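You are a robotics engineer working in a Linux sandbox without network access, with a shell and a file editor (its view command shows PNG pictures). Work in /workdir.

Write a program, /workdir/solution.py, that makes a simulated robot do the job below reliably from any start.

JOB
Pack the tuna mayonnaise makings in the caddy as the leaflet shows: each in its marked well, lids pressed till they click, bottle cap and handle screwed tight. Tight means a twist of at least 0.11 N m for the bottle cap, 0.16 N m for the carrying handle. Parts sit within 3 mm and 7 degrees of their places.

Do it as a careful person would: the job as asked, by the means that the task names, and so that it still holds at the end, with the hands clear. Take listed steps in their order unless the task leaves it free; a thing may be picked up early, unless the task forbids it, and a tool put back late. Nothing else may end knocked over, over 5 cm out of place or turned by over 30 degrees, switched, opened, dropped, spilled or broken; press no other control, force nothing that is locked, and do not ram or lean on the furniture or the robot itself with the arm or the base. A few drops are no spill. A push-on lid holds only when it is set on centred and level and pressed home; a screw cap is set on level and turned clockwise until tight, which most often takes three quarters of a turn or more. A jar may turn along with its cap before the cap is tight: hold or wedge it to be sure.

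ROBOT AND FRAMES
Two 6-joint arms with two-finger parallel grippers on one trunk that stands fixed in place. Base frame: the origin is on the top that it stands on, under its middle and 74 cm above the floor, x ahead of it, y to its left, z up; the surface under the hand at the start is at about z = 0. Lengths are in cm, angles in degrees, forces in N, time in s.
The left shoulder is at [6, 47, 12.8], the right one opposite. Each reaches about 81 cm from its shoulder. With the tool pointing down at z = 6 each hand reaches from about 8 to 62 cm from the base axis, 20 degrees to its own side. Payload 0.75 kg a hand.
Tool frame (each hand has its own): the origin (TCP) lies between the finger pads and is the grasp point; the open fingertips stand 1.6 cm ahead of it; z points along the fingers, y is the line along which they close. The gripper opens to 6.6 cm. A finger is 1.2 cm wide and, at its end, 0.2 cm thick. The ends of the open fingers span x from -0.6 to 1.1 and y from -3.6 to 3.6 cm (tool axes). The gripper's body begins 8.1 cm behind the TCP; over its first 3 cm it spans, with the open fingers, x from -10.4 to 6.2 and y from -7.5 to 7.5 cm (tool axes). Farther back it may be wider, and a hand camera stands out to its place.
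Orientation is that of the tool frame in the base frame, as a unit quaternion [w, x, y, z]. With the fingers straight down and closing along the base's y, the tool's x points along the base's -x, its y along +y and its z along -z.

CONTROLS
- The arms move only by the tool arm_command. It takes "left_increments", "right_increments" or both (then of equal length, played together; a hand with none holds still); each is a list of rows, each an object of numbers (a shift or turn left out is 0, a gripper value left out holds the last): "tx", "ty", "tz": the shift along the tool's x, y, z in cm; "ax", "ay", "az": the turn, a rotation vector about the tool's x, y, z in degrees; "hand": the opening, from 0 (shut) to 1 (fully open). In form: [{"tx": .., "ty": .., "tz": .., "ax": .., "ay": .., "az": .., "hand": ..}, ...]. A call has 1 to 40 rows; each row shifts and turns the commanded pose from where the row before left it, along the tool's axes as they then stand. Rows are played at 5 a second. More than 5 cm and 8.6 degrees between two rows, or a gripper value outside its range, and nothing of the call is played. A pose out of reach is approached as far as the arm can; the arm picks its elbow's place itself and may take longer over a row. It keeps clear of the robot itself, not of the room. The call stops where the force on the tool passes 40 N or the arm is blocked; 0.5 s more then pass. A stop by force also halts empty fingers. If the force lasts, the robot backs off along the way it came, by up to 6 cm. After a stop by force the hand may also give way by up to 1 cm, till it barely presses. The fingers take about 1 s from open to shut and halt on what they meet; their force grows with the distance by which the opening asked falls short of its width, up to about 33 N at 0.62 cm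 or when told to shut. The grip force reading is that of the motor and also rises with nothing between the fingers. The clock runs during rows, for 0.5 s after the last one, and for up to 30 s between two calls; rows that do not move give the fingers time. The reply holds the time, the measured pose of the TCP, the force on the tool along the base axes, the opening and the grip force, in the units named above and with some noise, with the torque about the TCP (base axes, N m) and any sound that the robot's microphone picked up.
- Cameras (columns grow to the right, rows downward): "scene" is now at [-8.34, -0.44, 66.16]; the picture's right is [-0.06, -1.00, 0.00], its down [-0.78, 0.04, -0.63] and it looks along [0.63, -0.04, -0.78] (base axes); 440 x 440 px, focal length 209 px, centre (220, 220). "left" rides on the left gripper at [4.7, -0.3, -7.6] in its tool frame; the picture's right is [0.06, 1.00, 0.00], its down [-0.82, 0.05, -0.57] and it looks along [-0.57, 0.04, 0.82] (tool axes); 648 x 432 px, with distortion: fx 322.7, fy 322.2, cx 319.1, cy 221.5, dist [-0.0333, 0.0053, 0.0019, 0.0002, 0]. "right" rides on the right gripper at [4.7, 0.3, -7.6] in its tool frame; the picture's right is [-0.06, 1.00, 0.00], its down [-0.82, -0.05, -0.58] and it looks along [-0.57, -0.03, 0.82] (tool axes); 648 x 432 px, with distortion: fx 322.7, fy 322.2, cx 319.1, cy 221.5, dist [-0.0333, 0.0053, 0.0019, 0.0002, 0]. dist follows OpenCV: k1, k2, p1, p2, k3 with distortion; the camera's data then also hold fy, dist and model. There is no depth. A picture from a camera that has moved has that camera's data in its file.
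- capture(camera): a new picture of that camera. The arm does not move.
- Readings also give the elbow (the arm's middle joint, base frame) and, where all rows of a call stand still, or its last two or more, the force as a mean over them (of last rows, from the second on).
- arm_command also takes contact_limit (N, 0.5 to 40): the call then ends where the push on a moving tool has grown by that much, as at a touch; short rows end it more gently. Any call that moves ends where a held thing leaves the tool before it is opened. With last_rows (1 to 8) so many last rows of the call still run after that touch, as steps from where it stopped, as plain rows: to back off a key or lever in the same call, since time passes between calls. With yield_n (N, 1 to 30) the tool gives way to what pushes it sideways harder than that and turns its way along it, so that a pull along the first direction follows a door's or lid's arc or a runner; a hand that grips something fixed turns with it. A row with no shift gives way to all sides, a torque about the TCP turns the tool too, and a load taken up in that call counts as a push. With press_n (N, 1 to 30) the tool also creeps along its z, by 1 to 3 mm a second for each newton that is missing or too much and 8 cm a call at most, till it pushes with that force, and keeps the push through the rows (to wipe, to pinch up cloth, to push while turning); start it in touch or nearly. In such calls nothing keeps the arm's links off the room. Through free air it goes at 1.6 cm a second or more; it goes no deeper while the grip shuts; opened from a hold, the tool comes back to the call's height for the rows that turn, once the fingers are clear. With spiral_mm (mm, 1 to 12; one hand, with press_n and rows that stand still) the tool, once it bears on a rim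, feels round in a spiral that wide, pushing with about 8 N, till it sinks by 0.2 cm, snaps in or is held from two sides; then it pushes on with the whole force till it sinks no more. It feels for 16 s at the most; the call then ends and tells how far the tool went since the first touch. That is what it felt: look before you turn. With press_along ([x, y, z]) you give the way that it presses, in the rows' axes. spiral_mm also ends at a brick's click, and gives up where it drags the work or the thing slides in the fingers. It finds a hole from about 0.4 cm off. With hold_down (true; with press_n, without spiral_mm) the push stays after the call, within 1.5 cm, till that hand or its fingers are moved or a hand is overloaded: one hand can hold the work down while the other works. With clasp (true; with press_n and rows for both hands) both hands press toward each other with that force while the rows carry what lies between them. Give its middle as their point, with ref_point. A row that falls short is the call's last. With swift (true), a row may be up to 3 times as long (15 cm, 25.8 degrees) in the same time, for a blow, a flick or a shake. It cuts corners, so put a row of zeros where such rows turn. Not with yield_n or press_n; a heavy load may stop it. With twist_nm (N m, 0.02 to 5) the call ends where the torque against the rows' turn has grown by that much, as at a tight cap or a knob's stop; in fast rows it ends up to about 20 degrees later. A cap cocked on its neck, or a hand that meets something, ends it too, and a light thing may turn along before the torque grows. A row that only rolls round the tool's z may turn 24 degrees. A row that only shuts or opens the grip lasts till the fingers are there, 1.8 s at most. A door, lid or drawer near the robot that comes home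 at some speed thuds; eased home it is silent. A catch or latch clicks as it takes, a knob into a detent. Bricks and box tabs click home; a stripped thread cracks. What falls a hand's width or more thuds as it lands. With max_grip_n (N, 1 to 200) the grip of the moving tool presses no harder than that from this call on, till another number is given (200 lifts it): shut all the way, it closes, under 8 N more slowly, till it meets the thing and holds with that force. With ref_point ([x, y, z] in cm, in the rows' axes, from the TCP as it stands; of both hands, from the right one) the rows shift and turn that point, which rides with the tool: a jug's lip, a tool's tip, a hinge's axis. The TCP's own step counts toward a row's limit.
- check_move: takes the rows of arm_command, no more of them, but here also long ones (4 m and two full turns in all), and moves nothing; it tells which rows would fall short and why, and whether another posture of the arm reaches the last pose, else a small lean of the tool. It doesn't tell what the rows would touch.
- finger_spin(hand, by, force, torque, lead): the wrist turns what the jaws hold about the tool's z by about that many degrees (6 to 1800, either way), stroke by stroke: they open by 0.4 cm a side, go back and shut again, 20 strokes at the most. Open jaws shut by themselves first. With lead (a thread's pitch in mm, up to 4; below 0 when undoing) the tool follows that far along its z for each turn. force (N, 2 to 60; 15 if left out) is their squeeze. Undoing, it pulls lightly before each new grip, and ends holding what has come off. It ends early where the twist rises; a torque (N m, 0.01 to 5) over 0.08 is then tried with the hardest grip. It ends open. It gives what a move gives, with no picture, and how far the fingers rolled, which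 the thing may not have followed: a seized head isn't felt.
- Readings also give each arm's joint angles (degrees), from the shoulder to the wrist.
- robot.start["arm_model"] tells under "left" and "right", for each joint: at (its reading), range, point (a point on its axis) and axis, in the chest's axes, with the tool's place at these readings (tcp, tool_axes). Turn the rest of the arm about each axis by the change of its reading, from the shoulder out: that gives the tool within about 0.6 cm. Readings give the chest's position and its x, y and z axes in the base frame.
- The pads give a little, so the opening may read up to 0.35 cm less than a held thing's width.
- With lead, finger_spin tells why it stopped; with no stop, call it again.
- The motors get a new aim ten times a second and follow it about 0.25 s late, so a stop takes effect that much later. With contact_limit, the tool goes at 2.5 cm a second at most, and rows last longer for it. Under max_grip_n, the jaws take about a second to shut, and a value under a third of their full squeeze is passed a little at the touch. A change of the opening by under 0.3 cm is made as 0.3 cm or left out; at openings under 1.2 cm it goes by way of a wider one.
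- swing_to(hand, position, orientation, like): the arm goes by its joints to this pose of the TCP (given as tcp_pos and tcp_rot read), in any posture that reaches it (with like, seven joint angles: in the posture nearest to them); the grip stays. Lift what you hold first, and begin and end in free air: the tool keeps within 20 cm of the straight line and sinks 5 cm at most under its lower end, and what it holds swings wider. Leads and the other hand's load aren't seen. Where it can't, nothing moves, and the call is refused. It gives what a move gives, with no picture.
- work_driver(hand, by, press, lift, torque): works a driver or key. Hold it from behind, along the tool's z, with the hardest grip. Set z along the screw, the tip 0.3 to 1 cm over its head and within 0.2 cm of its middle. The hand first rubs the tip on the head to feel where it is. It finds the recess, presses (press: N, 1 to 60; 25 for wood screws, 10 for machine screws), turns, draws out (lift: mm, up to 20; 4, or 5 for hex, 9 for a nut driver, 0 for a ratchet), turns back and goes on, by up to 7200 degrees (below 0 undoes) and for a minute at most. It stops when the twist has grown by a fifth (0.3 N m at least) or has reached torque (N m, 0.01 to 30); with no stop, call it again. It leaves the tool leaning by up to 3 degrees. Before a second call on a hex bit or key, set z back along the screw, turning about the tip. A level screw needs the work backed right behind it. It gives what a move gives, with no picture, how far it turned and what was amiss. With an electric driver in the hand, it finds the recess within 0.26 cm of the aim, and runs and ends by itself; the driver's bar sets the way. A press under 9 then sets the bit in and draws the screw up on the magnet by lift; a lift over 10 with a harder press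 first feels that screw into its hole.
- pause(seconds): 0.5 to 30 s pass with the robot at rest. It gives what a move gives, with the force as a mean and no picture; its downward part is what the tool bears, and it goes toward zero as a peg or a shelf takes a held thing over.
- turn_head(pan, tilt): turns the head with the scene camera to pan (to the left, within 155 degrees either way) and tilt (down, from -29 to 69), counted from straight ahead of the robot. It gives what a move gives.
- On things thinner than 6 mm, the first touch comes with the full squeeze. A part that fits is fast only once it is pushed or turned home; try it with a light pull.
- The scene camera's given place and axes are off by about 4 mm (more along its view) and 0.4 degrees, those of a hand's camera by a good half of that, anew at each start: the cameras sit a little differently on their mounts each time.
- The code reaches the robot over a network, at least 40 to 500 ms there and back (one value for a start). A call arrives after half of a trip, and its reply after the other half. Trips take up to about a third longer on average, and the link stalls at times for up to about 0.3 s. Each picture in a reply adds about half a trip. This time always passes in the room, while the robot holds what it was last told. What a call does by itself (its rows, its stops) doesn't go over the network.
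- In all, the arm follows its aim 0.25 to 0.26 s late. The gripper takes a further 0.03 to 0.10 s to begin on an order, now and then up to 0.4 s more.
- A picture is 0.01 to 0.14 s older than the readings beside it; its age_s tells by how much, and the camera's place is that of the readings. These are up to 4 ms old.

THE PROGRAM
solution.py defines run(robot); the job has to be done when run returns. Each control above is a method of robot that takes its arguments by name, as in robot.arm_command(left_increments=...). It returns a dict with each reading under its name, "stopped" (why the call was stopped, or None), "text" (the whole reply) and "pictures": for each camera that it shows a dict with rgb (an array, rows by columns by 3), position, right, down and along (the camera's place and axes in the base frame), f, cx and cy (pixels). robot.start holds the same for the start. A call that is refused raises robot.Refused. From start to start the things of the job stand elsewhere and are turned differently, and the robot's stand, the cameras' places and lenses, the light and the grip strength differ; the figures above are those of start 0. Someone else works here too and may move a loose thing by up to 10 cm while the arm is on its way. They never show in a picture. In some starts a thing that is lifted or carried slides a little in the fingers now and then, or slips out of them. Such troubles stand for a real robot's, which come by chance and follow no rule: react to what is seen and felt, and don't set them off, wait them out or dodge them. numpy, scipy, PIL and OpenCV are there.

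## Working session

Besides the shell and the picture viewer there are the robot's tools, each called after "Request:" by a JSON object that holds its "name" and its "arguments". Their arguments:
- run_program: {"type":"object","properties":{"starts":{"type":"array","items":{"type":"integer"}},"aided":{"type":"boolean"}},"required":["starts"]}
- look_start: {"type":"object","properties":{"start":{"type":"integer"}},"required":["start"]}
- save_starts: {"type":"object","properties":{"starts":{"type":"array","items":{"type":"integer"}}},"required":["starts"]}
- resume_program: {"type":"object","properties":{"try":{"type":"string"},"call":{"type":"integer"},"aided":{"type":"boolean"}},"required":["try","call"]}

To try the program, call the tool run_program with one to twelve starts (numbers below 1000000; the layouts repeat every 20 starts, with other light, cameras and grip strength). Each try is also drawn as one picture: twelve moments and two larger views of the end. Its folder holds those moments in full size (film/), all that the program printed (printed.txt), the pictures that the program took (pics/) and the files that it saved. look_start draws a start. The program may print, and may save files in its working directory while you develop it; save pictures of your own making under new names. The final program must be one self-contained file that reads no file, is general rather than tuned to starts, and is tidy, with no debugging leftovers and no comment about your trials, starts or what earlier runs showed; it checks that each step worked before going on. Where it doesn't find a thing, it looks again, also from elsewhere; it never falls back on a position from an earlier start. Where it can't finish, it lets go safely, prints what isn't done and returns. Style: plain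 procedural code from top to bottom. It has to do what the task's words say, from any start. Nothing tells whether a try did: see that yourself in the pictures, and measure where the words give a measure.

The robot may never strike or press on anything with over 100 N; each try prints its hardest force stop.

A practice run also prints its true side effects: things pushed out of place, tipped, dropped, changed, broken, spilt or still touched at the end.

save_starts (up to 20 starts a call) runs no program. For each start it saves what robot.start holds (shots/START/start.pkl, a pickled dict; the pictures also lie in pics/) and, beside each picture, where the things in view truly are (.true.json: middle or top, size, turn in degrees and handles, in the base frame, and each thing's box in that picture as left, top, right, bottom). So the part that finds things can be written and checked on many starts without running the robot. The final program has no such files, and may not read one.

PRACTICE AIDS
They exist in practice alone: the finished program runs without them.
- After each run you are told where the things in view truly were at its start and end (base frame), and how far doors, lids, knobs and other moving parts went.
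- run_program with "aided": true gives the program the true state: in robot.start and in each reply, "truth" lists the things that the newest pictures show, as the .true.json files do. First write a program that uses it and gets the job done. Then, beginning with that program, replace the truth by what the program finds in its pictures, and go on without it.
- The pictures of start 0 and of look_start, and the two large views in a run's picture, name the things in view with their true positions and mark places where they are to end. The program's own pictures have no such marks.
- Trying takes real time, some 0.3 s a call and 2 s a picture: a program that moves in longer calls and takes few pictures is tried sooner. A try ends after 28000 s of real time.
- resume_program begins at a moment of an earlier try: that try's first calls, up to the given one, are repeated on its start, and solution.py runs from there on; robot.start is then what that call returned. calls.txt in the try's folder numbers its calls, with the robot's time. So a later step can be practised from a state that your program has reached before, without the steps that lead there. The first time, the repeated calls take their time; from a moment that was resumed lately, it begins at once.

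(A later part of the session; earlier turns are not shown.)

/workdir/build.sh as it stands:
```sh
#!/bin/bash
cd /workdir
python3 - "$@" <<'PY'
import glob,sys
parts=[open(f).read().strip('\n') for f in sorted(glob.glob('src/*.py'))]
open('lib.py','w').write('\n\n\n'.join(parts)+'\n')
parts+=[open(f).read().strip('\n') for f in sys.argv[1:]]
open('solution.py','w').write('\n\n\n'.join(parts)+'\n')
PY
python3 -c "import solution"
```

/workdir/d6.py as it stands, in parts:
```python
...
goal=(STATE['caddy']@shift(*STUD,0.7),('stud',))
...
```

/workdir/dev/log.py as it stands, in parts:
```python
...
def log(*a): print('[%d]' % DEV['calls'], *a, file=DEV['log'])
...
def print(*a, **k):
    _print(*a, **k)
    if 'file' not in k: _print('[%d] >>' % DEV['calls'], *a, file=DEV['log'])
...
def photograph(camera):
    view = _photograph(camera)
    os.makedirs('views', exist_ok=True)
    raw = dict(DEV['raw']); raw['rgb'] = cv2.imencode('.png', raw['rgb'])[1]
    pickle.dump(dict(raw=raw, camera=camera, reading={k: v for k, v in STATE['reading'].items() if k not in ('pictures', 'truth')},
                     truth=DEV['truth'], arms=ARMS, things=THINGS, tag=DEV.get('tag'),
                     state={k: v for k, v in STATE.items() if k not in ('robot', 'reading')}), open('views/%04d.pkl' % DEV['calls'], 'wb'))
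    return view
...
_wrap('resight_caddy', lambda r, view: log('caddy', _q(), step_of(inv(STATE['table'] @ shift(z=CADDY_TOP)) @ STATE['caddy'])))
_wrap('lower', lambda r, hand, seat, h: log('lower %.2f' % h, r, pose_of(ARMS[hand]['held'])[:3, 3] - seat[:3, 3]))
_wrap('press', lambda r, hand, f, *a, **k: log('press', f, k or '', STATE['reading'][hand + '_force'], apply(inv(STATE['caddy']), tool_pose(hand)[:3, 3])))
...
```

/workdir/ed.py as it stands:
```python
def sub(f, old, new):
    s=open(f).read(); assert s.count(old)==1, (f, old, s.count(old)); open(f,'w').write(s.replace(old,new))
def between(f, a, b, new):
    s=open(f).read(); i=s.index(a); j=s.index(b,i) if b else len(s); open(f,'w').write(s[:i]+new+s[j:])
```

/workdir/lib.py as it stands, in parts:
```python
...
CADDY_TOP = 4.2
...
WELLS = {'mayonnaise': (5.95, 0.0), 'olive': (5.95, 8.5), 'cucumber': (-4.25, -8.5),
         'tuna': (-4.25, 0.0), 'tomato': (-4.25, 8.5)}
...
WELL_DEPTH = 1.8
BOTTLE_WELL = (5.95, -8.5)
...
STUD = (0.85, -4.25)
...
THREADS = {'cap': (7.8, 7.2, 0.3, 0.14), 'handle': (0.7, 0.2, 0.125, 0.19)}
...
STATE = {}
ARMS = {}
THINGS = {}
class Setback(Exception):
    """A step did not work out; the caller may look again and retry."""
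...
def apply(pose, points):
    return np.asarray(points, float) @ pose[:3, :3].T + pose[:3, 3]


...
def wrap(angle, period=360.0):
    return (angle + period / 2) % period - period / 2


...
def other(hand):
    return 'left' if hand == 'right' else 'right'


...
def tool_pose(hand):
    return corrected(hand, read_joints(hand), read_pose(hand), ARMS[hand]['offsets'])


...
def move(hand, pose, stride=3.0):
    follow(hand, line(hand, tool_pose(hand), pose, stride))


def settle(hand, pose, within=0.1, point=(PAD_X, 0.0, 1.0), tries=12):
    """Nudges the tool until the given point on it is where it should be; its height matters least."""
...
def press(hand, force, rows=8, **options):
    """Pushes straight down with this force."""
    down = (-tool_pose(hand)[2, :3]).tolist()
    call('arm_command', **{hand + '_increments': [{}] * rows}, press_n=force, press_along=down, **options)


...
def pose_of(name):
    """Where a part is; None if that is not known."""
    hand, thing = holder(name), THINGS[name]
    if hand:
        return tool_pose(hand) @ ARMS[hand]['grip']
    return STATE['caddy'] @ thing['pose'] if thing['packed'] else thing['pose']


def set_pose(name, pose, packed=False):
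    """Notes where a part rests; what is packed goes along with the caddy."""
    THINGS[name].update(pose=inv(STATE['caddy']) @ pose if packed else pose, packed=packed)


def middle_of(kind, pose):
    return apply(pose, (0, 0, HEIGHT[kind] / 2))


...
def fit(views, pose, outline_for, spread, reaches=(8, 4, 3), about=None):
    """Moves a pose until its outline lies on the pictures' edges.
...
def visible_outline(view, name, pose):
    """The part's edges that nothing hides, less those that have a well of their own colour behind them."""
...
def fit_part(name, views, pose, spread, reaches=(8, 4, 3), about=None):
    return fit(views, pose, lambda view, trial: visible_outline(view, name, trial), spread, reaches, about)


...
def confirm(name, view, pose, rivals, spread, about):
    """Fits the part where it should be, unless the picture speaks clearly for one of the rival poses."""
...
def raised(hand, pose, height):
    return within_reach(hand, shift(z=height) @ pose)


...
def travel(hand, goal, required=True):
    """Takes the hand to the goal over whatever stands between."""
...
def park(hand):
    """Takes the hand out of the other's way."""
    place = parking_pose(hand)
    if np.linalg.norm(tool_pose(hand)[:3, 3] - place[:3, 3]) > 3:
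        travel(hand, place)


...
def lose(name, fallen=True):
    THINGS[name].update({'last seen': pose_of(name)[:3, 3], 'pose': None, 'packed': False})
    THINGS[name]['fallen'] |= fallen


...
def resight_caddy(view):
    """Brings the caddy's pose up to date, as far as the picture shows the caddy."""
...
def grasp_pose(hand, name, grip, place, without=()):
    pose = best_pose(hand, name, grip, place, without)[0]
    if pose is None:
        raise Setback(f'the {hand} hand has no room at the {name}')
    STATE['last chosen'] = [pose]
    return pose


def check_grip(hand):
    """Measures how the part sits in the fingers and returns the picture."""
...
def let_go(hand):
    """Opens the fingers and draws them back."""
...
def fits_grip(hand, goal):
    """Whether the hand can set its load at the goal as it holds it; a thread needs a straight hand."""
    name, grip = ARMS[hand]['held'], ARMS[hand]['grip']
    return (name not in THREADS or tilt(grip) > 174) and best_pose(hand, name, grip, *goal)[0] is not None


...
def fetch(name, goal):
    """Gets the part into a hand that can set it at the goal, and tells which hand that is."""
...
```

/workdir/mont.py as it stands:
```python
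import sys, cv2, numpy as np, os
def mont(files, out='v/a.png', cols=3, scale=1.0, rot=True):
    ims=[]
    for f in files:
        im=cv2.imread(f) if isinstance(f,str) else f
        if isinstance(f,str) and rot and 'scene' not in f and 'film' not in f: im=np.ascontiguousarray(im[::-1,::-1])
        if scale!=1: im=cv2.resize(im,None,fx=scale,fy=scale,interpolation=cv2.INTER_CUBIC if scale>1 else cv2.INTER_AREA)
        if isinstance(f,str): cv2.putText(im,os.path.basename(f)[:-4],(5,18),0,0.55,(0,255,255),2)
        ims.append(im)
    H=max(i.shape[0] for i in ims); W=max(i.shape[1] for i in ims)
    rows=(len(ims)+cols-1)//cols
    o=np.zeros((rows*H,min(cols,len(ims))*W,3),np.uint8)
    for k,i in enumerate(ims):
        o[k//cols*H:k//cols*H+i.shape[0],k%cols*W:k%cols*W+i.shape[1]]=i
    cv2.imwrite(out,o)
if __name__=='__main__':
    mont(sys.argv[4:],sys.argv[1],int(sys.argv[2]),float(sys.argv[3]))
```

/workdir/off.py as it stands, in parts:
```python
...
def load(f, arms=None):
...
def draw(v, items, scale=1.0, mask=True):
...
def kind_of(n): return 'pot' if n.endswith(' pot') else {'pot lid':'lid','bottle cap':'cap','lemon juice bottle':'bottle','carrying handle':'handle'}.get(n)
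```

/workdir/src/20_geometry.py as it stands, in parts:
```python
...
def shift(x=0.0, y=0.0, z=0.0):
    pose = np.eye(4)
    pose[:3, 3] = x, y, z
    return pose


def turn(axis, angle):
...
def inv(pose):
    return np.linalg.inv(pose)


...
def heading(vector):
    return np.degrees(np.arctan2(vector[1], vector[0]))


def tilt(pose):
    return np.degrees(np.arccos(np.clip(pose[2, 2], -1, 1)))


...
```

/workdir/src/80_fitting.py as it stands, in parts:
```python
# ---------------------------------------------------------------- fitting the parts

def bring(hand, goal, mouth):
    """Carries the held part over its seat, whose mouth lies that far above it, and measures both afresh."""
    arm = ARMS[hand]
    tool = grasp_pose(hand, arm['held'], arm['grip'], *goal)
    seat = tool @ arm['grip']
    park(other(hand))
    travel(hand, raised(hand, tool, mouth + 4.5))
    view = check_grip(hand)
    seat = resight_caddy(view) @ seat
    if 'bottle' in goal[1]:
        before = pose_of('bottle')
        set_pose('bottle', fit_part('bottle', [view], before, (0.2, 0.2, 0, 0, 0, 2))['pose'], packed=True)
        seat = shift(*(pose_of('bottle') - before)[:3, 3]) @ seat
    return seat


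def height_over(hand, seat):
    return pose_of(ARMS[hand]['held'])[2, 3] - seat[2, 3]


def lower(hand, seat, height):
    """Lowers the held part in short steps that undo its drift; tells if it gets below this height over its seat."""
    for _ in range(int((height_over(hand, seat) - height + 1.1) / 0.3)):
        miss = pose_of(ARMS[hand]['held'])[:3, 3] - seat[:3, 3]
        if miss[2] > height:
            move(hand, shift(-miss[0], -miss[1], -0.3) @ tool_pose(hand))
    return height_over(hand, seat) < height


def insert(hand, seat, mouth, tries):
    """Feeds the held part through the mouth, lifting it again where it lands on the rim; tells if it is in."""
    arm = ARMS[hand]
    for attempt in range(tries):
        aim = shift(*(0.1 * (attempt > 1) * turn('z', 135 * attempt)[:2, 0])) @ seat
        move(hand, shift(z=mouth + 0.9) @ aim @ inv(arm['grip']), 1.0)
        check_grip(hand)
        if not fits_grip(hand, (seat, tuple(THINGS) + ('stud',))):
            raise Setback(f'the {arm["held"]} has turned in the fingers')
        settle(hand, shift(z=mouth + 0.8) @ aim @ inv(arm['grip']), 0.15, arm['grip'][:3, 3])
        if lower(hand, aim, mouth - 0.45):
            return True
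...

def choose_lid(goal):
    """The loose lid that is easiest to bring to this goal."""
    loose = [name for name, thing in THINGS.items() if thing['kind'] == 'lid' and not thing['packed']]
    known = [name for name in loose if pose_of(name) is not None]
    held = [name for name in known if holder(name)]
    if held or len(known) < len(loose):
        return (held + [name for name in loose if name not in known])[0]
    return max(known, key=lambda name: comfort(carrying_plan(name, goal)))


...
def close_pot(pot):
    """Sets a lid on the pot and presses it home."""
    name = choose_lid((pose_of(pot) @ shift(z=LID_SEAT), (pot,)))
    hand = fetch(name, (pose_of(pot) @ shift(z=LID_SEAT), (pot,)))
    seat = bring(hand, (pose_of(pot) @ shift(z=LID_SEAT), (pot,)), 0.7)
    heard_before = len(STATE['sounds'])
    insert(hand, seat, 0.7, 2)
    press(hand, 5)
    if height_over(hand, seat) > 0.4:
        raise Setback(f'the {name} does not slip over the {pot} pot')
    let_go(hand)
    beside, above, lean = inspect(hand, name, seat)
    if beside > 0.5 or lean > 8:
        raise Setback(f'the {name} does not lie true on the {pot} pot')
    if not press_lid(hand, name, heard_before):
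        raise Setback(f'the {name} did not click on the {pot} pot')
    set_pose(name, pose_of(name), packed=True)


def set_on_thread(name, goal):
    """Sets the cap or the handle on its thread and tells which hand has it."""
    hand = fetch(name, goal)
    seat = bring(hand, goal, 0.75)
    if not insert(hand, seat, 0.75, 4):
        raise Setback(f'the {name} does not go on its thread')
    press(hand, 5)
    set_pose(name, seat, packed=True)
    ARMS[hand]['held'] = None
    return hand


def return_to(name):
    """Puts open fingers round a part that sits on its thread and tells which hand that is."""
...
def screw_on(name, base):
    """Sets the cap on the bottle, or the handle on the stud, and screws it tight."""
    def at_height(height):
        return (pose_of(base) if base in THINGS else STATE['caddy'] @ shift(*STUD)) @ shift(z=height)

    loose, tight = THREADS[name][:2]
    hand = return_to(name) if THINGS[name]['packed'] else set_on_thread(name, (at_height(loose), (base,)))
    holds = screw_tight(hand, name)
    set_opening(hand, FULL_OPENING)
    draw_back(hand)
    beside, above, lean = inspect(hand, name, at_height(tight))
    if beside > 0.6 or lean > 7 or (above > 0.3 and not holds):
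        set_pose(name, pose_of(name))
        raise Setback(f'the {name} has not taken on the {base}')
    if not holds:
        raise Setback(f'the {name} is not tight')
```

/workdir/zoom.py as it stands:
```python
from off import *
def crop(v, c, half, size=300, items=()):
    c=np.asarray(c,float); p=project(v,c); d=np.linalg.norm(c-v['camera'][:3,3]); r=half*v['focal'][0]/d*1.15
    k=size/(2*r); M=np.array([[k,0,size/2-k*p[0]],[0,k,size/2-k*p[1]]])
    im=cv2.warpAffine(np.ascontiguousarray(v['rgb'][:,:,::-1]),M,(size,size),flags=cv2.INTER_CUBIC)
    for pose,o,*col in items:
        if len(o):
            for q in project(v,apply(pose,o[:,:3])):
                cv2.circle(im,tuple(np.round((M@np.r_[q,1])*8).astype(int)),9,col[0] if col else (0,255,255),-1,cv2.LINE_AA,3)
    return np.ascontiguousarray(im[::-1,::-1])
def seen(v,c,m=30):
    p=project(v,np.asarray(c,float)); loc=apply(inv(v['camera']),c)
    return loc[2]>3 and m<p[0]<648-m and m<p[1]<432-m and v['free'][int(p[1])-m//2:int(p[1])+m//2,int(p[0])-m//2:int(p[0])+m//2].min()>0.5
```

```bash
cd /workdir && cat ed.py && cat rep.py && cat off.py && cat d2.py
```

```text
def sub(f, old, new):
    s=open(f).read(); assert s.count(old)==1, (f, old, s.count(old)); open(f,'w').write(s.replace(old,new))
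def between(f, a, b, new):
    s=open(f).read(); i=s.index(a); j=s.index(b,i) if b else len(s); open(f,'w').write(s[:i]+new+s[j:])
"""short report of runs: rep.py 025"""
import sys,glob,re
for d in sorted(glob.glob(f'runs/{sys.argv[1]}_start*'),key=lambda d:int(d.split('start')[1])):
    L=open(d+'/log.txt').read().split('\n')
    print('#',d,L[-2][:100], [l for l in L if '== ' in l][-1][-18:])
    for l in L:
        if re.search(r'Setback|LOSE|Not |heard: (?!snap)|STOP(?!.*it sank)|search|Error',l): print('  ',l[:170])
    print('   spirals',sum('spiral' in l for l in L))
"""offline helpers: load saved views"""
import pickle, glob, cv2, numpy as np, lib
from lib import *
from mont import mont
np.set_printoptions(precision=2, suppress=True, linewidth=200)
def load(f, arms=None):
    d = pickle.load(open(f, 'rb'))
    raw = dict(d['raw']); raw['rgb'] = cv2.imdecode(raw['rgb'], 1)
    STATE.update(d['state']); STATE['reading'] = d['reading']
    ARMS.update(arms or d['arms']); THINGS.clear(); THINGS.update(d['things'])
    STATE.setdefault('sounds', []); STATE.setdefault('shunned', [])
    if 'table' not in d['state'] and 'caddy' in STATE: STATE['table'] = STATE['caddy'] @ shift(z=-CADDY_TOP)
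    for t in THINGS.values(): t.setdefault('packed', False); t.setdefault('fallen', False)
    v = make_view(raw, d['camera'] if d['camera'] in SIDE else None)
    v.update(truth=d['truth'], tag=d['tag'], rgb=raw['rgb'], file=f)
    return v
def files(run): return sorted(glob.glob(f'runs/{run}/views/*.pkl'))
def draw(v, items, scale=1.0, mask=True):
    im = np.ascontiguousarray(v['rgb'][:, :, ::-1])
    if mask:
        cs, _ = cv2.findContours((v['free'] < 0.5).astype(np.uint8), cv2.RETR_LIST, cv2.CHAIN_APPROX_NONE); cv2.drawContours(im, cs, -1, (90, 60, 0), 1)
    im = cv2.resize(im, None, fx=scale, fy=scale, interpolation=cv2.INTER_CUBIC)
    for pose, outline, *col in items:
        if not len(outline): continue
        for p in project(v, apply(pose, outline[:, :3])):
            cv2.circle(im, tuple(np.round(((p + 0.5) * scale - 0.5) * 8).astype(int)), 6, col[0] if col else (0, 255, 255), -1, cv2.LINE_AA, 3)
    im = np.ascontiguousarray(im[::-1, ::-1]) if v['hand'] else im
    cv2.putText(im, v['file'].split('/')[1][-7:] + ' ' + v['file'][-8:-4] + ' ' + str(v['hand']) + ' ' + str(v['tag']), (5, 16), 0, 0.5, (0, 255, 255), 1)
    return im
def kind_of(n): return 'pot' if n.endswith(' pot') else {'pot lid':'lid','bottle cap':'cap','lemon juice bottle':'bottle','carrying handle':'handle'}.get(n)
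from off import *
import pickle,sys,time
# planner feasibility on true layouts
import json
d=pickle.load(open('runs/021_start7/state_70.pkl','rb'))
v=load('runs/021_start7/views/0068.pkl') if 0 else load(files('021_start7')[28])
for h in SIDE: ARMS[h].update(offsets=np.zeros(6),held=None)
import lib
def tp(hand): return parking_pose(hand)
lib.tool_pose=tp
for s in map(int,sys.argv[1:]):
    T={}
    for f in glob.glob(f'shots/{s}/pics/*.true.json'):
        J=json.load(open(f)); J=J if isinstance(J,list) else J['things']
        for t in J: T[(t['name'],round(t['centre'][0]),round(t['centre'][1]))]=t
    cy=[t for t in T.values() if t['name']=='wooden caddy'][0]['centre'][1]
    STATE['caddy']=shift(31.75,cy,4.2); STATE['table']=shift(31.75,cy,0)
    for n in THINGS: THINGS[n].update(pose=None,packed=False)
    k=0
    for t in T.values():
        kind=kind_of(t['name'])
        if not kind: continue
        if kind=='lid': k+=1; name=f'lid {k}'
        elif kind=='pot': name=t['name'].split()[1]
        else: name=kind
        c=np.array(t['centre'])
        if t['tilt']>45: P=lying_pose(kind,(c[0],c[1],c[2]-LYING[kind][0]),t['yaw']+(t.get('flip',0)))
        else: P=shift(*c)@turn('y',t['tilt'])@turn('z',t['yaw'])@shift(z=-HEIGHT[kind]/2)
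        THINGS[name]['pose']=P
    out=[]
    def show(name,goal):
        if pose_of(name) is None: out.append(name[:4]+':?'); return
        c=carrying_plan(name,goal)
        if c: out.append('%s:%s%.0f/%.1f'%(name[:3]+name[4:5]*(name[:3]=='lid'),c['hand'][0],180-tilt(c['grip']),c['ease']))
        else:
            c=staging_plan(name,goal)
            out.append('%s:RE-%s'%(name[:4],'%s%.0f/%.1f'%(c['hand'][0],180-tilt(c['grip']),c['ease']) if c else 'NONE'))
    for n,w in WELLS.items():
        g=STATE['caddy']@shift(*w,-WELL_DEPTH); show(n,(g,())); set_pose(n,g,True)
    for pot in ('olive', 'cucumber', 'tomato', 'mayonnaise', 'tuna'):
        g=(pose_of(pot)@shift(z=LID_SEAT),(pot,)); n=choose_lid(g); show(n,g); set_pose(n,g[0],True)
    g=STATE['caddy']@shift(*BOTTLE_WELL,-WELL_DEPTH); show('bottle',(g,())); set_pose('bottle',g,True)
    show('cap',(g@shift(z=7.8),('bottle',))); set_pose('cap',g@shift(z=7.2),True)
    show('handle',(STATE['caddy']@shift(*STUD,0.7),('stud',)))
    print(s,' '.join(out),flush=True)
```

```bash
cd /workdir && cat > /tmp/e1.py <<'EOF'
from ed import *
f='src/80_fitting.py'
between(f,'def bring(','def choose_lid(','''def bring(hand, goal, mouth):
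    """Carries the held part over its seat, whose mouth lies that far above it, and tells that seat."""
    arm = ARMS[hand]
    tool = grasp_pose(hand, arm['held'], arm['grip'], *goal)
    seat = inv(STATE['caddy']) @ tool @ arm['grip']
    park(other(hand))
    travel(hand, raised(hand, tool, mouth + 4.5))
    view = check_grip(hand)
    resight_caddy(view)
    if 'bottle' in goal[1]:
        before = THINGS['bottle']['pose']
        set_pose('bottle', fit_part('bottle', [view], pose_of('bottle'), (0.2, 0.2, 0, 0, 0, 2))['pose'], packed=True)
        seat = shift(*(THINGS['bottle']['pose'] - before)[:3, 3]) @ seat
    return seat


def offset_from(hand, seat):
    """How far the held part is from its seat, along the base's axes."""
    return (pose_of(ARMS[hand]['held']) - STATE['caddy'] @ seat)[:3, 3]


def seating_pose(hand, seat, height):
    """The tool's pose when the held part is this high over its seat."""
    return shift(z=height) @ STATE['caddy'] @ seat @ inv(ARMS[hand]['grip'])


def lower(hand, seat, height):
    """Lowers the held part in short steps that undo its drift; tells if it gets below this height over its seat."""
    for _ in range(int((offset_from(hand, seat)[2] - height + 1.1) / 0.3)):
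        miss = offset_from(hand, seat)
        if miss[2] > height:
            move(hand, shift(-miss[0], -miss[1], -0.3) @ tool_pose(hand))
    return offset_from(hand, seat)[2] < height


def insert(hand, seat, mouth, tries):
    """Feeds the held part through the mouth, lifting it again where it lands on the rim; tells if it is in."""
    arm = ARMS[hand]
    for attempt in range(tries):
        aim = shift(*(0.1 * (attempt > 1) * turn('z', 135 * attempt)[:2, 0])) @ seat
        move(hand, seating_pose(hand, aim, mouth + 0.9), 1.0)
        check_grip(hand)
        if not fits_grip(hand, (STATE['caddy'] @ seat, (*THINGS, 'stud'))):
            raise Setback(f'the {arm["held"]} has turned in the fingers')
        settle(hand, seating_pose(hand, aim, mouth + 0.8), 0.15, arm['grip'][:3, 3])
        if lower(hand, aim, mouth - 0.45):
            return True
    return False


def inspect(hand, name, seat):
    """Looks at a part that was put on its seat; tells how far beside and above that it is, and how tilted."""
    view = photograph(hand)
    resight_caddy(view)
    place = STATE['caddy'] @ seat
    about = shift(*middle_of(THINGS[name]['kind'], place))
    askew = [about @ turn('z', way) @ shift(0.5, 0, 0.6) @ turn('y', 20) @ turn('z', -way) @ inv(about) @ place
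             for way in range(0, 360, 45)]
    spread = (0.35, 0.35, 0.15, 2.0, 2.0, 5.0 * (name == 'bottle'))
    result = confirm(name, view, place, askew + [shift(z=0.6) @ place, pose_of(name)], spread, about)
    if result['share'] < 0.3:
        lose(name)
        raise Setback(f'the {name} is not where it was put')
    set_pose(name, result['pose'], THINGS[name]['packed'])
    miss = inv(place) @ result['pose']
    return np.hypot(miss[0, 3], miss[1, 3]), miss[2, 3], tilt(miss)


def pack_in_well(name):
    """Stands a pot or the bottle in its well."""
    well = shift(*WELLS.get(name, BOTTLE_WELL), -WELL_DEPTH)
    hand = fetch(name, (STATE['caddy'] @ well, ()))
    seat = bring(hand, (STATE['caddy'] @ well, ()), WELL_DEPTH)
    if insert(hand, seat, WELL_DEPTH, 2):
        move(hand, seating_pose(hand, seat, 0.2), 0.3)
    press(hand, 3)
    if offset_from(hand, seat)[2] > 0.5:
        press(hand, 5, spiral_mm=4)
    if offset_from(hand, seat)[2] > 0.5:
        raise Setback(f'the {name} does not enter its well')
    let_go(hand)
    beside, above, lean = inspect(hand, name, seat)
    if beside > 0.5 or above > 0.4 or lean > 7:
        raise Setback(f'the {name} does not stand in its well')
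    found = inv(well) @ inv(STATE['caddy']) @ pose_of(name)
    offset = np.clip(middle_of(THINGS[name]['kind'], found)[:2], -0.15, 0.15)
    set_pose(name, STATE['caddy'] @ well @ shift(*offset) @ turn('z', heading(found[:2, 0])), packed=True)


''')
sub(f,"# ---------------------------------------------------------------- fitting the parts\n","# ---------------------------------------------------------------- fitting the parts\n# A seat is the pose, in the caddy's frame, in which a part is to end.\n")
sub(f,"    if height_over(hand, seat) > 0.4:","    if offset_from(hand, seat)[2] > 0.4:")
sub(f,"    set_pose(name, seat, packed=True)","    set_pose(name, STATE['caddy'] @ seat, packed=True)")
between(f,"    def at_height(height):","    holds = screw_tight","""    foot = THINGS[base]['pose'] if base in THINGS else shift(*STUD)
    loose, tight = THREADS[name][:2]
    hand = return_to(name) if THINGS[name]['packed'] else set_on_thread(name, (STATE['caddy'] @ foot @ shift(z=loose), (base,)))
""")
sub(f,"inspect(hand, name, at_height(tight))","inspect(hand, name, foot @ shift(z=tight))")
sub('dev/log.py',"pose_of(ARMS[hand]['held'])[:3, 3] - seat[:3, 3]","offset_from(hand, seat)")
EOF
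python3 /tmp/e1.py && ./build.sh dev/log.py && tail -22 src/80_fitting.py && cat d6.py | head -40
```

```text
        turned += max(angle, 10.0)
        set_opening(hand, open_width(name, grip))
        roll(hand, -150 - SIDE[hand] * read_joints(hand)[5], 22)
        spin = heading((inv(axis) @ tool_pose(hand))[:2, 0])
        settle(hand, axis @ shift(z=min(pitch * turned / 360, 0.6)) @ turn('z', spin), 0.1, (0, 0, 1))
    return False


def screw_on(name, base):
    """Sets the cap on the bottle, or the handle on the stud, and screws it tight."""
    foot = THINGS[base]['pose'] if base in THINGS else shift(*STUD)
    loose, tight = THREADS[name][:2]
    hand = return_to(name) if THINGS[name]['packed'] else set_on_thread(name, (STATE['caddy'] @ foot @ shift(z=loose), (base,)))
    holds = screw_tight(hand, name)
    set_opening(hand, FULL_OPENING)
    draw_back(hand)
    beside, above, lean = inspect(hand, name, foot @ shift(z=tight))
    if beside > 0.6 or lean > 7 or (above > 0.3 and not holds):
        set_pose(name, pose_of(name))
        raise Setback(f'the {name} has not taken on the {base}')
    if not holds:
        raise Setback(f'the {name} is not tight')
from off import *
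import lib
v=load('runs/034_start71/views/0487.pkl')
name='handle'; P=pose_of(name); print(apply(inv(ARMS['left']['grip']),PINCH))
grip=grips_of(name,[0])[0][0]; pts=hand_points(open_width(name,grip)); W=solids((name,'right','table','board'))
for spin in turns_of(name)[::4]:
    T=P@spin@inv(grip); D=distances(apply(T,pts),W); i,j=np.unravel_index(D.argmin(),D.shape); print(inverse('right',T),round(joint_room('right',T),1),round(D.min(),2),W[0][i],W[2][i],pts[j])
v=load([f for f in files('034_start62') if int(f[-8:-4])<=450][-1])
d=pickle.load(open('runs/034_start62/state_450.pkl','rb')); ARMS.update(d['arms']); THINGS.update(d['things']); STATE.update(d['state'])
goal=(STATE['caddy']@shift(*STUD,0.7),('stud',))
c=carrying_plan(name,goal); hand='left'; s=staging_plan(name,goal); print(c['ease'],s and (s['hand'],s['ease']))
g=grasp_pose(hand,name,c['grip'],pose_of(name)); goal=raised(hand,g@shift(z=-6),1); start=tool_pose(hand)
print(inverse(hand,start),inverse(hand,g),inverse(hand,goal),joint_room(hand,goal),gap_along(hand,[goal]))
for level in np.arange(max(start[2,3],goal[2,3]),38,3):
    up, over = (raised(hand, pose, level - pose[2, 3]) for pose in (start, goal))
    print(level,inverse(hand,over),joint_room(hand,over))
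```

```bash
cd /workdir && cat > ev10.py <<'EOF'
"""relative error part-vs-caddy in the insert picture, with and without a resight"""
from off import *
import lib,sys,re,os
os.environ['OMP_NUM_THREADS']='1'
rows=[]
for d in sorted(glob.glob('runs/034_start*')):
    L=open(d+'/log.txt').read().split('\n')
    for a,b in zip(L,L[1:]):
        if '] grip ' in a and '] lower' in b:
            n=int(a[1:a.index(']')])
            v=load(f'{d}/views/{n:04d}.pkl'); hand=v['hand']; name=ARMS[hand]['held']
            lib.photograph=lambda h: v
            lib.check_grip(hand)
            k=THINGS[name]['kind']; mid=middle_of(k,pose_of(name))
            cad=[t for t in v['truth'] if t['name']=='wooden caddy']
            ts=[t for t in v['truth'] if kind_of(t['name'])==k and (k!='pot' or name in t['name'])]
            if not cad or not ts: continue
            cad=cad[0]; yaw=wrap(cad['yaw'],90)
            C=shift(*cad['centre'][:2],4.2)@turn('z',yaw)
            m0=apply(inv(STATE['caddy']),mid)
            t=min((apply(inv(C),t['centre']) for t in ts),key=lambda c:np.linalg.norm(c-m0))
            out=[m0-t]; info=[]
            level = shift(*STATE['caddy'][:2, 3], CADDY_TOP) @ turn('z', heading(STATE['caddy'][:3, 0]))
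            for sp,re_ in (((0.15,0.15,0.1,0.1,0.1,0.3),(6,3)),((0.4,0.4,0.15,0.1,0.1,0.7),(12,6,3)),((0.07,0.07,0.05,0.05,0.05,0.15),(6,3))):
                r=fit([v],level,caddy_outline,sp,re_); out.append(apply(inv(r['pose']),mid)-t); info+=[r['visible'],r['share']]
            rows.append((d,n,k,np.array(out),info))
pickle.dump(rows,open('/tmp/ev10.pkl','wb'))
for k in ('pot','lid','bottle','cap','handle'):
    R=[r for r in rows if r[2]==k]; E=np.array([r[3] for r in R]); I=np.array([r[4] for r in R])
    print(k,len(R),'mean',E[:,:,:2].mean(0).ravel(),'rms',np.sqrt((E[:,:,:2]**2).sum(2).mean(0)).round(3),'max',np.sqrt((E[:,:,:2]**2).sum(2)).max(0),'vis',I[:,0].min(),np.median(I[:,0]),'share',I[:,1].min().round(2),np.median(I[:,1]).round(2))
EOF
OMP_NUM_THREADS=1 python3 ev10.py
```

```text
pot 63 mean [0.06 0.08 0.05 0.08 0.05 0.08 0.05 0.08] rms [0.19 0.18 0.18 0.18] max [0.6  0.59 0.59 0.59] vis 52.0 80.0 share 0.85 0.96
lid 62 mean [0.04 0.02 0.04 0.01 0.04 0.01 0.04 0.01] rms [0.07 0.07 0.07 0.07] max [0.15 0.15 0.15 0.15] vis 49.0 85.5 share 0.85 0.99
bottle 11 mean [-0.01 -0.07  0.01 -0.07  0.01 -0.07  0.01 -0.06] rms [0.14 0.13 0.13 0.13] max [0.28 0.28 0.29 0.27] vis 33.0 41.0 share 0.93 0.97
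cap 10 mean [ 0.01 -0.02 -0.01 -0.02 -0.01 -0.02 -0.01 -0.02] rms [0.07 0.06 0.06 0.06] max [0.11 0.14 0.14 0.14] vis 67.0 72.5 share 0.82 0.86
handle 8 mean [0.03 0.02 0.04 0.02 0.04 0.02 0.04 0.02] rms [0.08 0.07 0.07 0.07] max [0.13 0.12 0.12 0.12] vis 109.0 128.5 share 0.57 0.62
```

```bash
cd /workdir && cat > /tmp/q.py <<'EOF'
import pickle,numpy as np
np.set_printoptions(precision=2,suppress=True)
R=pickle.load(open('/tmp/ev10.pkl','rb'))
for r in R:
    if r[2] in('pot','bottle') and np.linalg.norm(r[3][0][:2])>0.2:
        L=[l for l in open(r[0]+'/log.txt') if l.startswith('[%d] grip'%r[1])]
        print(r[0][5:],r[1],r[3][0],L[0].strip()[6:120])
EOF
python3 /tmp/q.py
```

```text
034_start60 121 [ 0.13  0.34 -0.25] grip 27/0.79/0.00 olive true [37.6, 5.2, 7.4] t1 | err [ 0.09  0.3  -0.22] tilt 0.2
034_start61 124 [ 0.16  0.2  -0.28] grip 28/0.80/0.00 olive true [37.6, 5.1, 7.4] t4 | err [ 0.16  0.17 -0.21] tilt 0.5
034_start62 80 [-0.13  0.16  0.01] rip 30/0.91/0.00 mayonnaise true [37.8, -3.2, 6.6] t1 | err [-0.    0.17  0.07] tilt 0.9
034_start62 124 [ 0.12  0.2  -0.19] grip 25/0.76/0.00 olive true [37.6, 5.2, 6.7] t1 | err [ 0.17  0.12 -0.12] tilt 0.6
034_start64 113 [ 0.24  0.18 -0.24] grip 28/0.80/0.00 olive true [37.7, 5.1, 6.8] t2 | err [ 0.11  0.23 -0.19] tilt 1.2
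034_start66 119 [ 0.22  0.24 -0.19] grip 26/0.74/0.00 olive true [37.4, 5.4, 7.1] t1 | err [ 0.15  0.25 -0.16] tilt 0.3
034_start67 106 [ 0.28  0.33 -0.39] grip 26/0.76/0.00 olive true [37.6, 5.1, 7.4] t1 | err [ 0.01  0.37 -0.4 ] tilt 0.5
034_start67 189 [ 0.13 -0.2  -0.31] grip 30/0.83/0.00 tomato true [27.3, 5.0, 7.9] t1 | err [ 0.21 -0.18 -0.3 ] tilt 3.4
034_start67 375 [ 0.07 -0.2  -0.29] grip 83/0.70/0.00 bottle true [37.3, -11.4, 9.1] t0 | err [-0.11 -0.07 -0.26] tilt 0.8
034_start68 106 [ 0.26  0.27 -0.31] grip 26/0.68/0.00 olive true [37.6, 5.2, 7.8] t0 | err [ 0.1   0.33 -0.29] tilt 0.1
034_start69 114 [ 0.19  0.34 -0.36] grip 31/0.82/0.00 olive true [37.5, 5.2, 7.3] t2 | err [ 0.19  0.31 -0.31] tilt 0.7
034_start69 413 [-0.07 -0.27 -0.37] grip 80/0.70/0.00 bottle true [37.4, -11.5, 9.2] t0 | err [ 0.02 -0.29 -0.34] tilt 1.6
034_start70 104 [ 0.4   0.44 -0.5 ] grip 23/0.74/0.00 olive true [37.1, 5.1, 7.4] t2 | err [ 0.29  0.47 -0.47] tilt 0.5
034_start71 124 [ 0.28  0.25 -0.32] grip 29/0.78/0.00 olive true [37.1, 5.5, 7.5] t1 | err [ 0.26  0.26 -0.26] tilt 0.2
034_start71 186 [ 0.22  0.25 -0.36] grip 29/0.83/0.00 tuna true [27.3, -3.1, 7.5] t1 | err [ 0.18  0.21 -0.35] tilt 2.1
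034_start77 120 [ 0.22  0.22 -0.47] grip 25/0.83/0.00 olive true [37.3, 0.0, 8.7] t3 | err [ 0.24  0.3  -0.43] tilt 0.7
```

```bash
cd /workdir && for s in 70 67 60; do grep -A14 "== pack_in_well olive" runs/034_start$s/log.txt | cut -c1-130; done; cat z2.py
```

```text
[87] == pack_in_well olive cpu 28 t 194
[87] pick right olive lean 20
[91] look 101/0.96/0.96 olive true [50.2, -37.2, 3.6] t0 | err [0.06 0.03 0.02] tilt 0.4
[95] look 91/0.87/0.87 olive true [50.2, -37.2, 3.6] t0 | err [0.07 0.02 0.05] tilt 0.5
[98] squeeze 4.23 [-3.7, -0.4, 1.4] 28.2
[98] closed 4.23 q [ 12.4  14.  108.   -0.2  38.7   9.6]
[100] grip 39/0.55/0.00 olive true [49.8, -37.3, 6.1] t1 | err [ 0.69  0.04 -0.72] tilt 3.1
[102] grip 42/0.78/0.00 olive true [37.7, 4.8, 11.7] t3 | err [ 0.25  0.52 -0.44] tilt 4.0
[102] caddy 38/1.00/0.00 [-0.06  0.03  0.02  0.   -0.   -0.02]
[104] grip 23/0.74/0.00 olive true [37.1, 5.1, 7.4] t2 | err [ 0.29  0.47 -0.47] tilt 0.5
[109] lower 1.35 True [0.09 0.03 1.28]
[111] press 3  [4.5, 6.8, 2.2] [5.85 8.32 3.39]
[114] caddy 86/0.99/0.00 [-0.01  0.07  0.08  0.01 -0.01 -0.07]
[114] inspect 46/0.84/0.00 olive true [37.6, 5.4, 4.8] t0 | err [ 0.12  0.25 -0.15] tilt 0.2 beside 0.09 above -0.23 lean 0.2
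[114] == pack_in_well cucumber cpu 30 t 236
[89] == pack_in_well olive cpu 35 t 217
[89] pick right olive lean 20
[93] look 78/0.74/0.74 olive true [42.6, -38.7, 3.6] t0 | err [0.31 0.08 0.04] tilt 0.4
[97] look 74/0.71/0.71 olive true [42.6, -38.7, 3.6] t0 | err [ 0.36  0.15 -0.05] tilt 0.5
[100] squeeze 4.33 [3.0, 0.8, -0.2] 31.9
[100] closed 4.33 q [ 11.1   1.5 125.4   3.   34.1  -0.7]
[102] grip 45/0.66/0.00 olive true [41.9, -38.9, 6.3] t1 | err [ 0.78  0.18 -0.38] tilt 0.9
[104] grip 40/0.82/0.00 olive true [38.0, 5.1, 10.6] t2 | err [ 0.07  0.38 -0.32] tilt 1.4
[104] caddy 39/1.00/0.00 [-0.24  0.05 -0.02  0.    0.   -0.11]
[106] grip 26/0.76/0.00 olive true [37.6, 5.1, 7.4] t1 | err [ 0.01  0.37 -0.4 ] tilt 0.5
[112] lower 1.35 True [0.02 0.09 1.27]
[114] press 3  [2.4, 5.7, 3.3] [5.75 8.27 3.49]
[117] caddy 82/0.99/0.00 [-0.2   0.08 -0.04 -0.    0.01 -0.17]
[117] inspect 45/0.83/0.00 olive true [37.7, 5.5, 4.8] t0 | err [-0.15  0.02 -0.11] tilt 1.9 beside 0.10 above -0.08 lean 1.8
[117] == pack_in_well cucumber cpu 37 t 263
[103] == pack_in_well olive cpu 36 t 219
[103] pick right olive lean 20
[107] look 76/0.73/0.73 olive true [29.5, -24.5, 3.6] t0 | err [-0.03  0.04 -0.24] tilt 0.4
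[110] look 83/0.80/0.80 olive true [29.5, -24.5, 3.6] t0 | err [-0.15 -0.   -0.01] tilt 0.4
[115] squeeze 4.39 [0.6, -0.9, -0.8] 28.4
[115] closed 4.39 q [ 44.   -8.2 136.8   0.6  30.4   6.5]
[117] grip 50/0.74/0.00 olive true [29.5, -24.6, 6.4] t0 | err [ 0.15  0.23 -0.3 ] tilt 0.3
[119] grip 46/0.88/0.00 olive true [37.6, 5.4, 11.6] t1 | err [ 0.19  0.19 -0.24] tilt 0.1
[119] caddy 37/1.00/0.00 [ 0.01 -0.03  0.02  0.   -0.   -0.02]
[121] grip 27/0.79/0.00 olive true [37.6, 5.2, 7.4] t1 | err [ 0.09  0.3  -0.22] tilt 0.2
[124] lower 1.35 True [-0.03  0.03  1.29]
[126] press 3  [0.7, 0.4, 3.6] [5.67 8.21 2.74]
[129] caddy 84/0.99/0.00 [-0.03  0.01 -0.02 -0.    0.   -0.1 ]
[129] inspect 47/0.87/0.00 olive true [37.6, 5.4, 4.8] t0 | err [-0.03 -0.03 -0.04] tilt 2.0 beside 0.26 above -0.02 lean 2.0
[129] == pack_in_well cucumber cpu 38 t 259
from zoom import *
import sys
ims=[]
for spec in sys.argv[1:]:
    run,n,name=spec.split(':')
    v=load(f'runs/{run}/views/{int(n):04d}.pkl'); P=pose_of(name); k=THINGS[name]['kind']
    im=crop(v,middle_of(k,P),8 if k=='handle' else 4.2,320,[(P,visible_outline(v,name,P))])
    cv2.putText(im,n,(5,18),0,.6,(0,255,255),2); ims.append(im)
mont(ims,cols=4)
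```

```bash
cd /workdir && cat zoom.py && cat > z4.py <<'EOF'
"""z4.py run:call ... : full views with the held part's outline before (yellow) and after (red) check_grip"""
from off import *
import sys,lib
ims=[]
for spec in sys.argv[1:]:
    run,n=spec.split(':')
    v=load(f'runs/{run}/views/{int(n):04d}.pkl'); hand=v['hand']; name=ARMS[hand]['held']; P=pose_of(name)
    lib.photograph=lambda h: v
    lib.check_grip(hand); Q=pose_of(name)
    ims.append(draw(v,[(P,visible_outline(v,name,P)),(Q,visible_outline(v,name,Q),(0,0,255))]))
mont(ims,cols=2)
EOF
python3 z4.py 034_start70:100 034_start70:102 034_start70:104 034_start67:102
```

```text
from off import *
def crop(v, c, half, size=300, items=()):
    c=np.asarray(c,float); p=project(v,c); d=np.linalg.norm(c-v['camera'][:3,3]); r=half*v['focal'][0]/d*1.15
    k=size/(2*r); M=np.array([[k,0,size/2-k*p[0]],[0,k,size/2-k*p[1]]])
    im=cv2.warpAffine(np.ascontiguousarray(v['rgb'][:,:,::-1]),M,(size,size),flags=cv2.INTER_CUBIC)
    for pose,o,*col in items:
        if len(o):
            for q in project(v,apply(pose,o[:,:3])):
                cv2.circle(im,tuple(np.round((M@np.r_[q,1])*8).astype(int)),9,col[0] if col else (0,255,255),-1,cv2.LINE_AA,3)
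    return np.ascontiguousarray(im[::-1,::-1])
def seen(v,c,m=30):
    p=project(v,np.asarray(c,float)); loc=apply(inv(v['camera']),c)
    return loc[2]>3 and m<p[0]<648-m and m<p[1]<432-m and v['free'][int(p[1])-m//2:int(p[1])+m//2,int(p[0])-m//2:int(p[0])+m//2].min()>0.5
```

View /workdir/v/a.png

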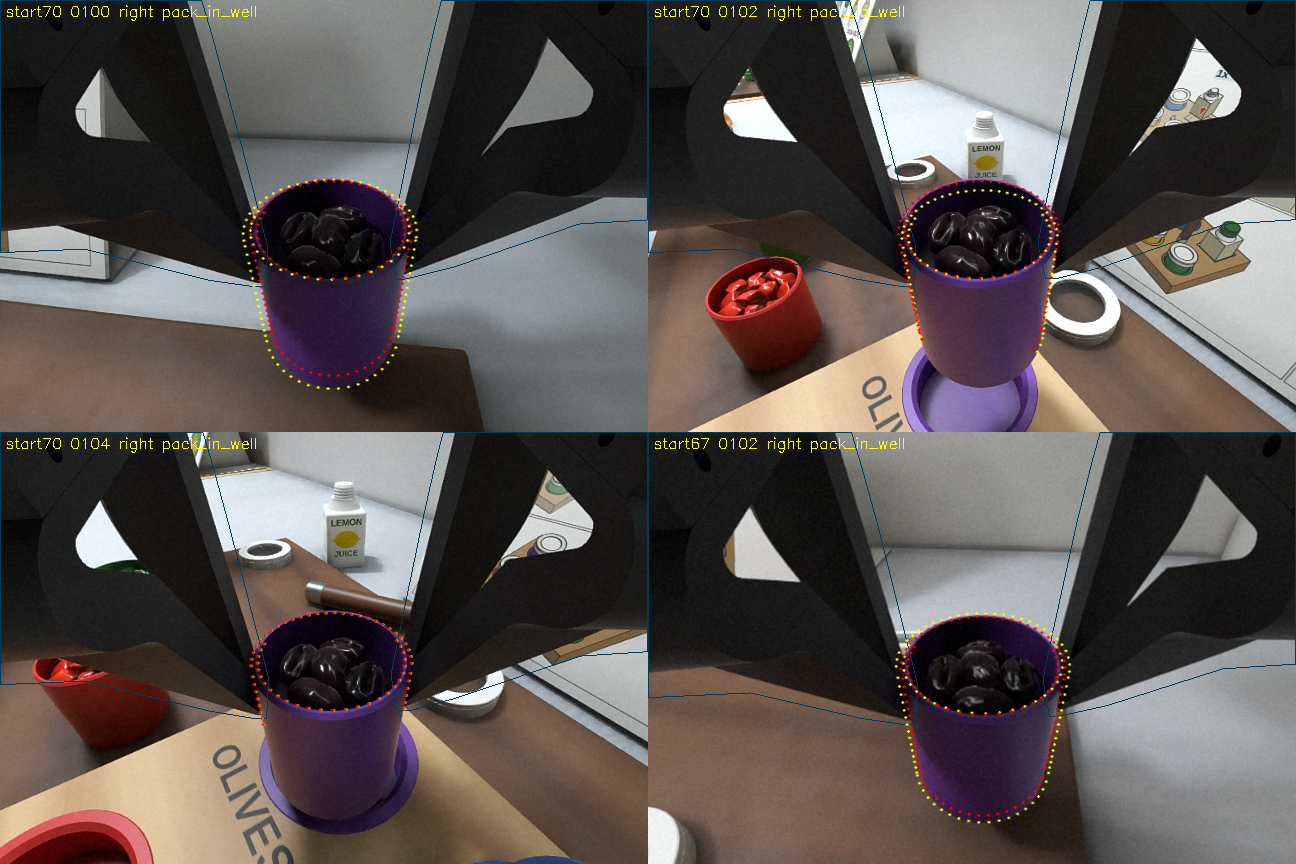

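```bash
cd /workdir && grep -h -A3 "squeeze" runs/034_start*/log.txt | grep -E "squeeze|grip" | awk '/squeeze/{w=$3; f=$NF} /grip/{if(w){print $4, w, f}; w=""}' | sort | awk '{n[$1]++; s[$1]+=$2; if(!($1 in lo)||$2<lo[$1])lo[$1]=$2; if($2>hi[$1])hi[$1]=$2} END{for(k in n)print k,n[k],s[k]/n[k],lo[k],hi[k]}'; grep -E "\] grip" runs/034_start70/log.txt | head -16 | cut -c1-120; python3 z4.py $(grep -E "\] grip" runs/034_start70/log.txt | awk 'NR==1||NR==7||NR==10||NR==13' | sed -E 's/^\[([0-9]+)\].*/034_start70:\1/')
```

```text
cucumber 12 4.66667 4.64 4.7
tomato 13 4.67231 4.66 4.68
olive 12 4.39 4.23 4.45
cap 11 2.86 2.81 2.9
tuna 13 4.66231 4.64 4.68
lid 60 5.47067 5.42 5.51
mayonnaise 12 4.6675 4.65 4.7
handle 23 2.01087 1.28 3.02
bottle 12 4.005 3.97 4.08
[74] grip 60/0.87/0.00 mayonnaise true [41.0, 18.4, 6.0] t1 | err [-0.09  0.05  0.02] tilt 1.0
[76] grip 46/0.92/0.00 mayonnaise true [38.2, -3.1, 11.3] t0 | err [-0.05  0.08 -0.01] tilt 0.6
[78] grip 29/0.91/0.00 mayonnaise true [37.8, -3.1, 6.2] t1 | err [0.   0.03 0.04] tilt 1.2
[100] grip 39/0.55/0.00 olive true [49.8, -37.3, 6.1] t1 | err [ 0.69  0.04 -0.72] tilt 3.1
[102] grip 42/0.78/0.00 olive true [37.7, 4.8, 11.7] t3 | err [ 0.25  0.52 -0.44] tilt 4.0
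[104] grip 23/0.74/0.00 olive true [37.1, 5.1, 7.4] t2 | err [ 0.29  0.47 -0.47] tilt 0.5
[126] grip 58/0.83/0.00 cucumber true [31.8, 25.0, 6.4] t0 | err [ 0.05 -0.01 -0.04] tilt 1.2
[128] grip 45/0.87/0.00 cucumber true [27.5, -11.3, 10.6] t1 | err [-0.04  0.01  0.01] tilt 1.3
[130] grip 35/0.83/0.00 cucumber true [27.2, -11.8, 7.8] t1 | err [-0.   -0.03 -0.02] tilt 0.3
[149] grip 59/0.86/0.00 tuna true [47.2, -16.5, 5.7] t1 | err [-0.02  0.04 -0.14] tilt 0.7
[151] grip 36/0.78/0.00 tuna true [27.7, -3.0, 11.7] t1 | err [ 0.08  0.06 -0.19] tilt 1.5
[153] grip 29/0.94/0.00 tuna true [27.2, -3.2, 7.6] t0 | err [ 0.06  0.08 -0.23] tilt 0.6
[177] grip 60/0.81/0.00 tomato true [29.6, 16.1, 6.1] t1 | err [ 0.04 -0.01 -0.19] tilt 1.4
[179] grip 30/0.64/0.00 tomato true [27.4, 5.4, 11.5] t0 | err [-0.03  0.04 -0.14] tilt 0.3
[181] grip 24/0.71/0.00 tomato true [27.5, 5.2, 8.0] t1 | err [-0.03  0.06 -0.1 ] tilt 0.6
[201] grip 88/0.88/0.00 lid 4 true [45.6, 31.8, 4.3] t1 | err [-0.03 -0.   -0.02] tilt 0.8
```

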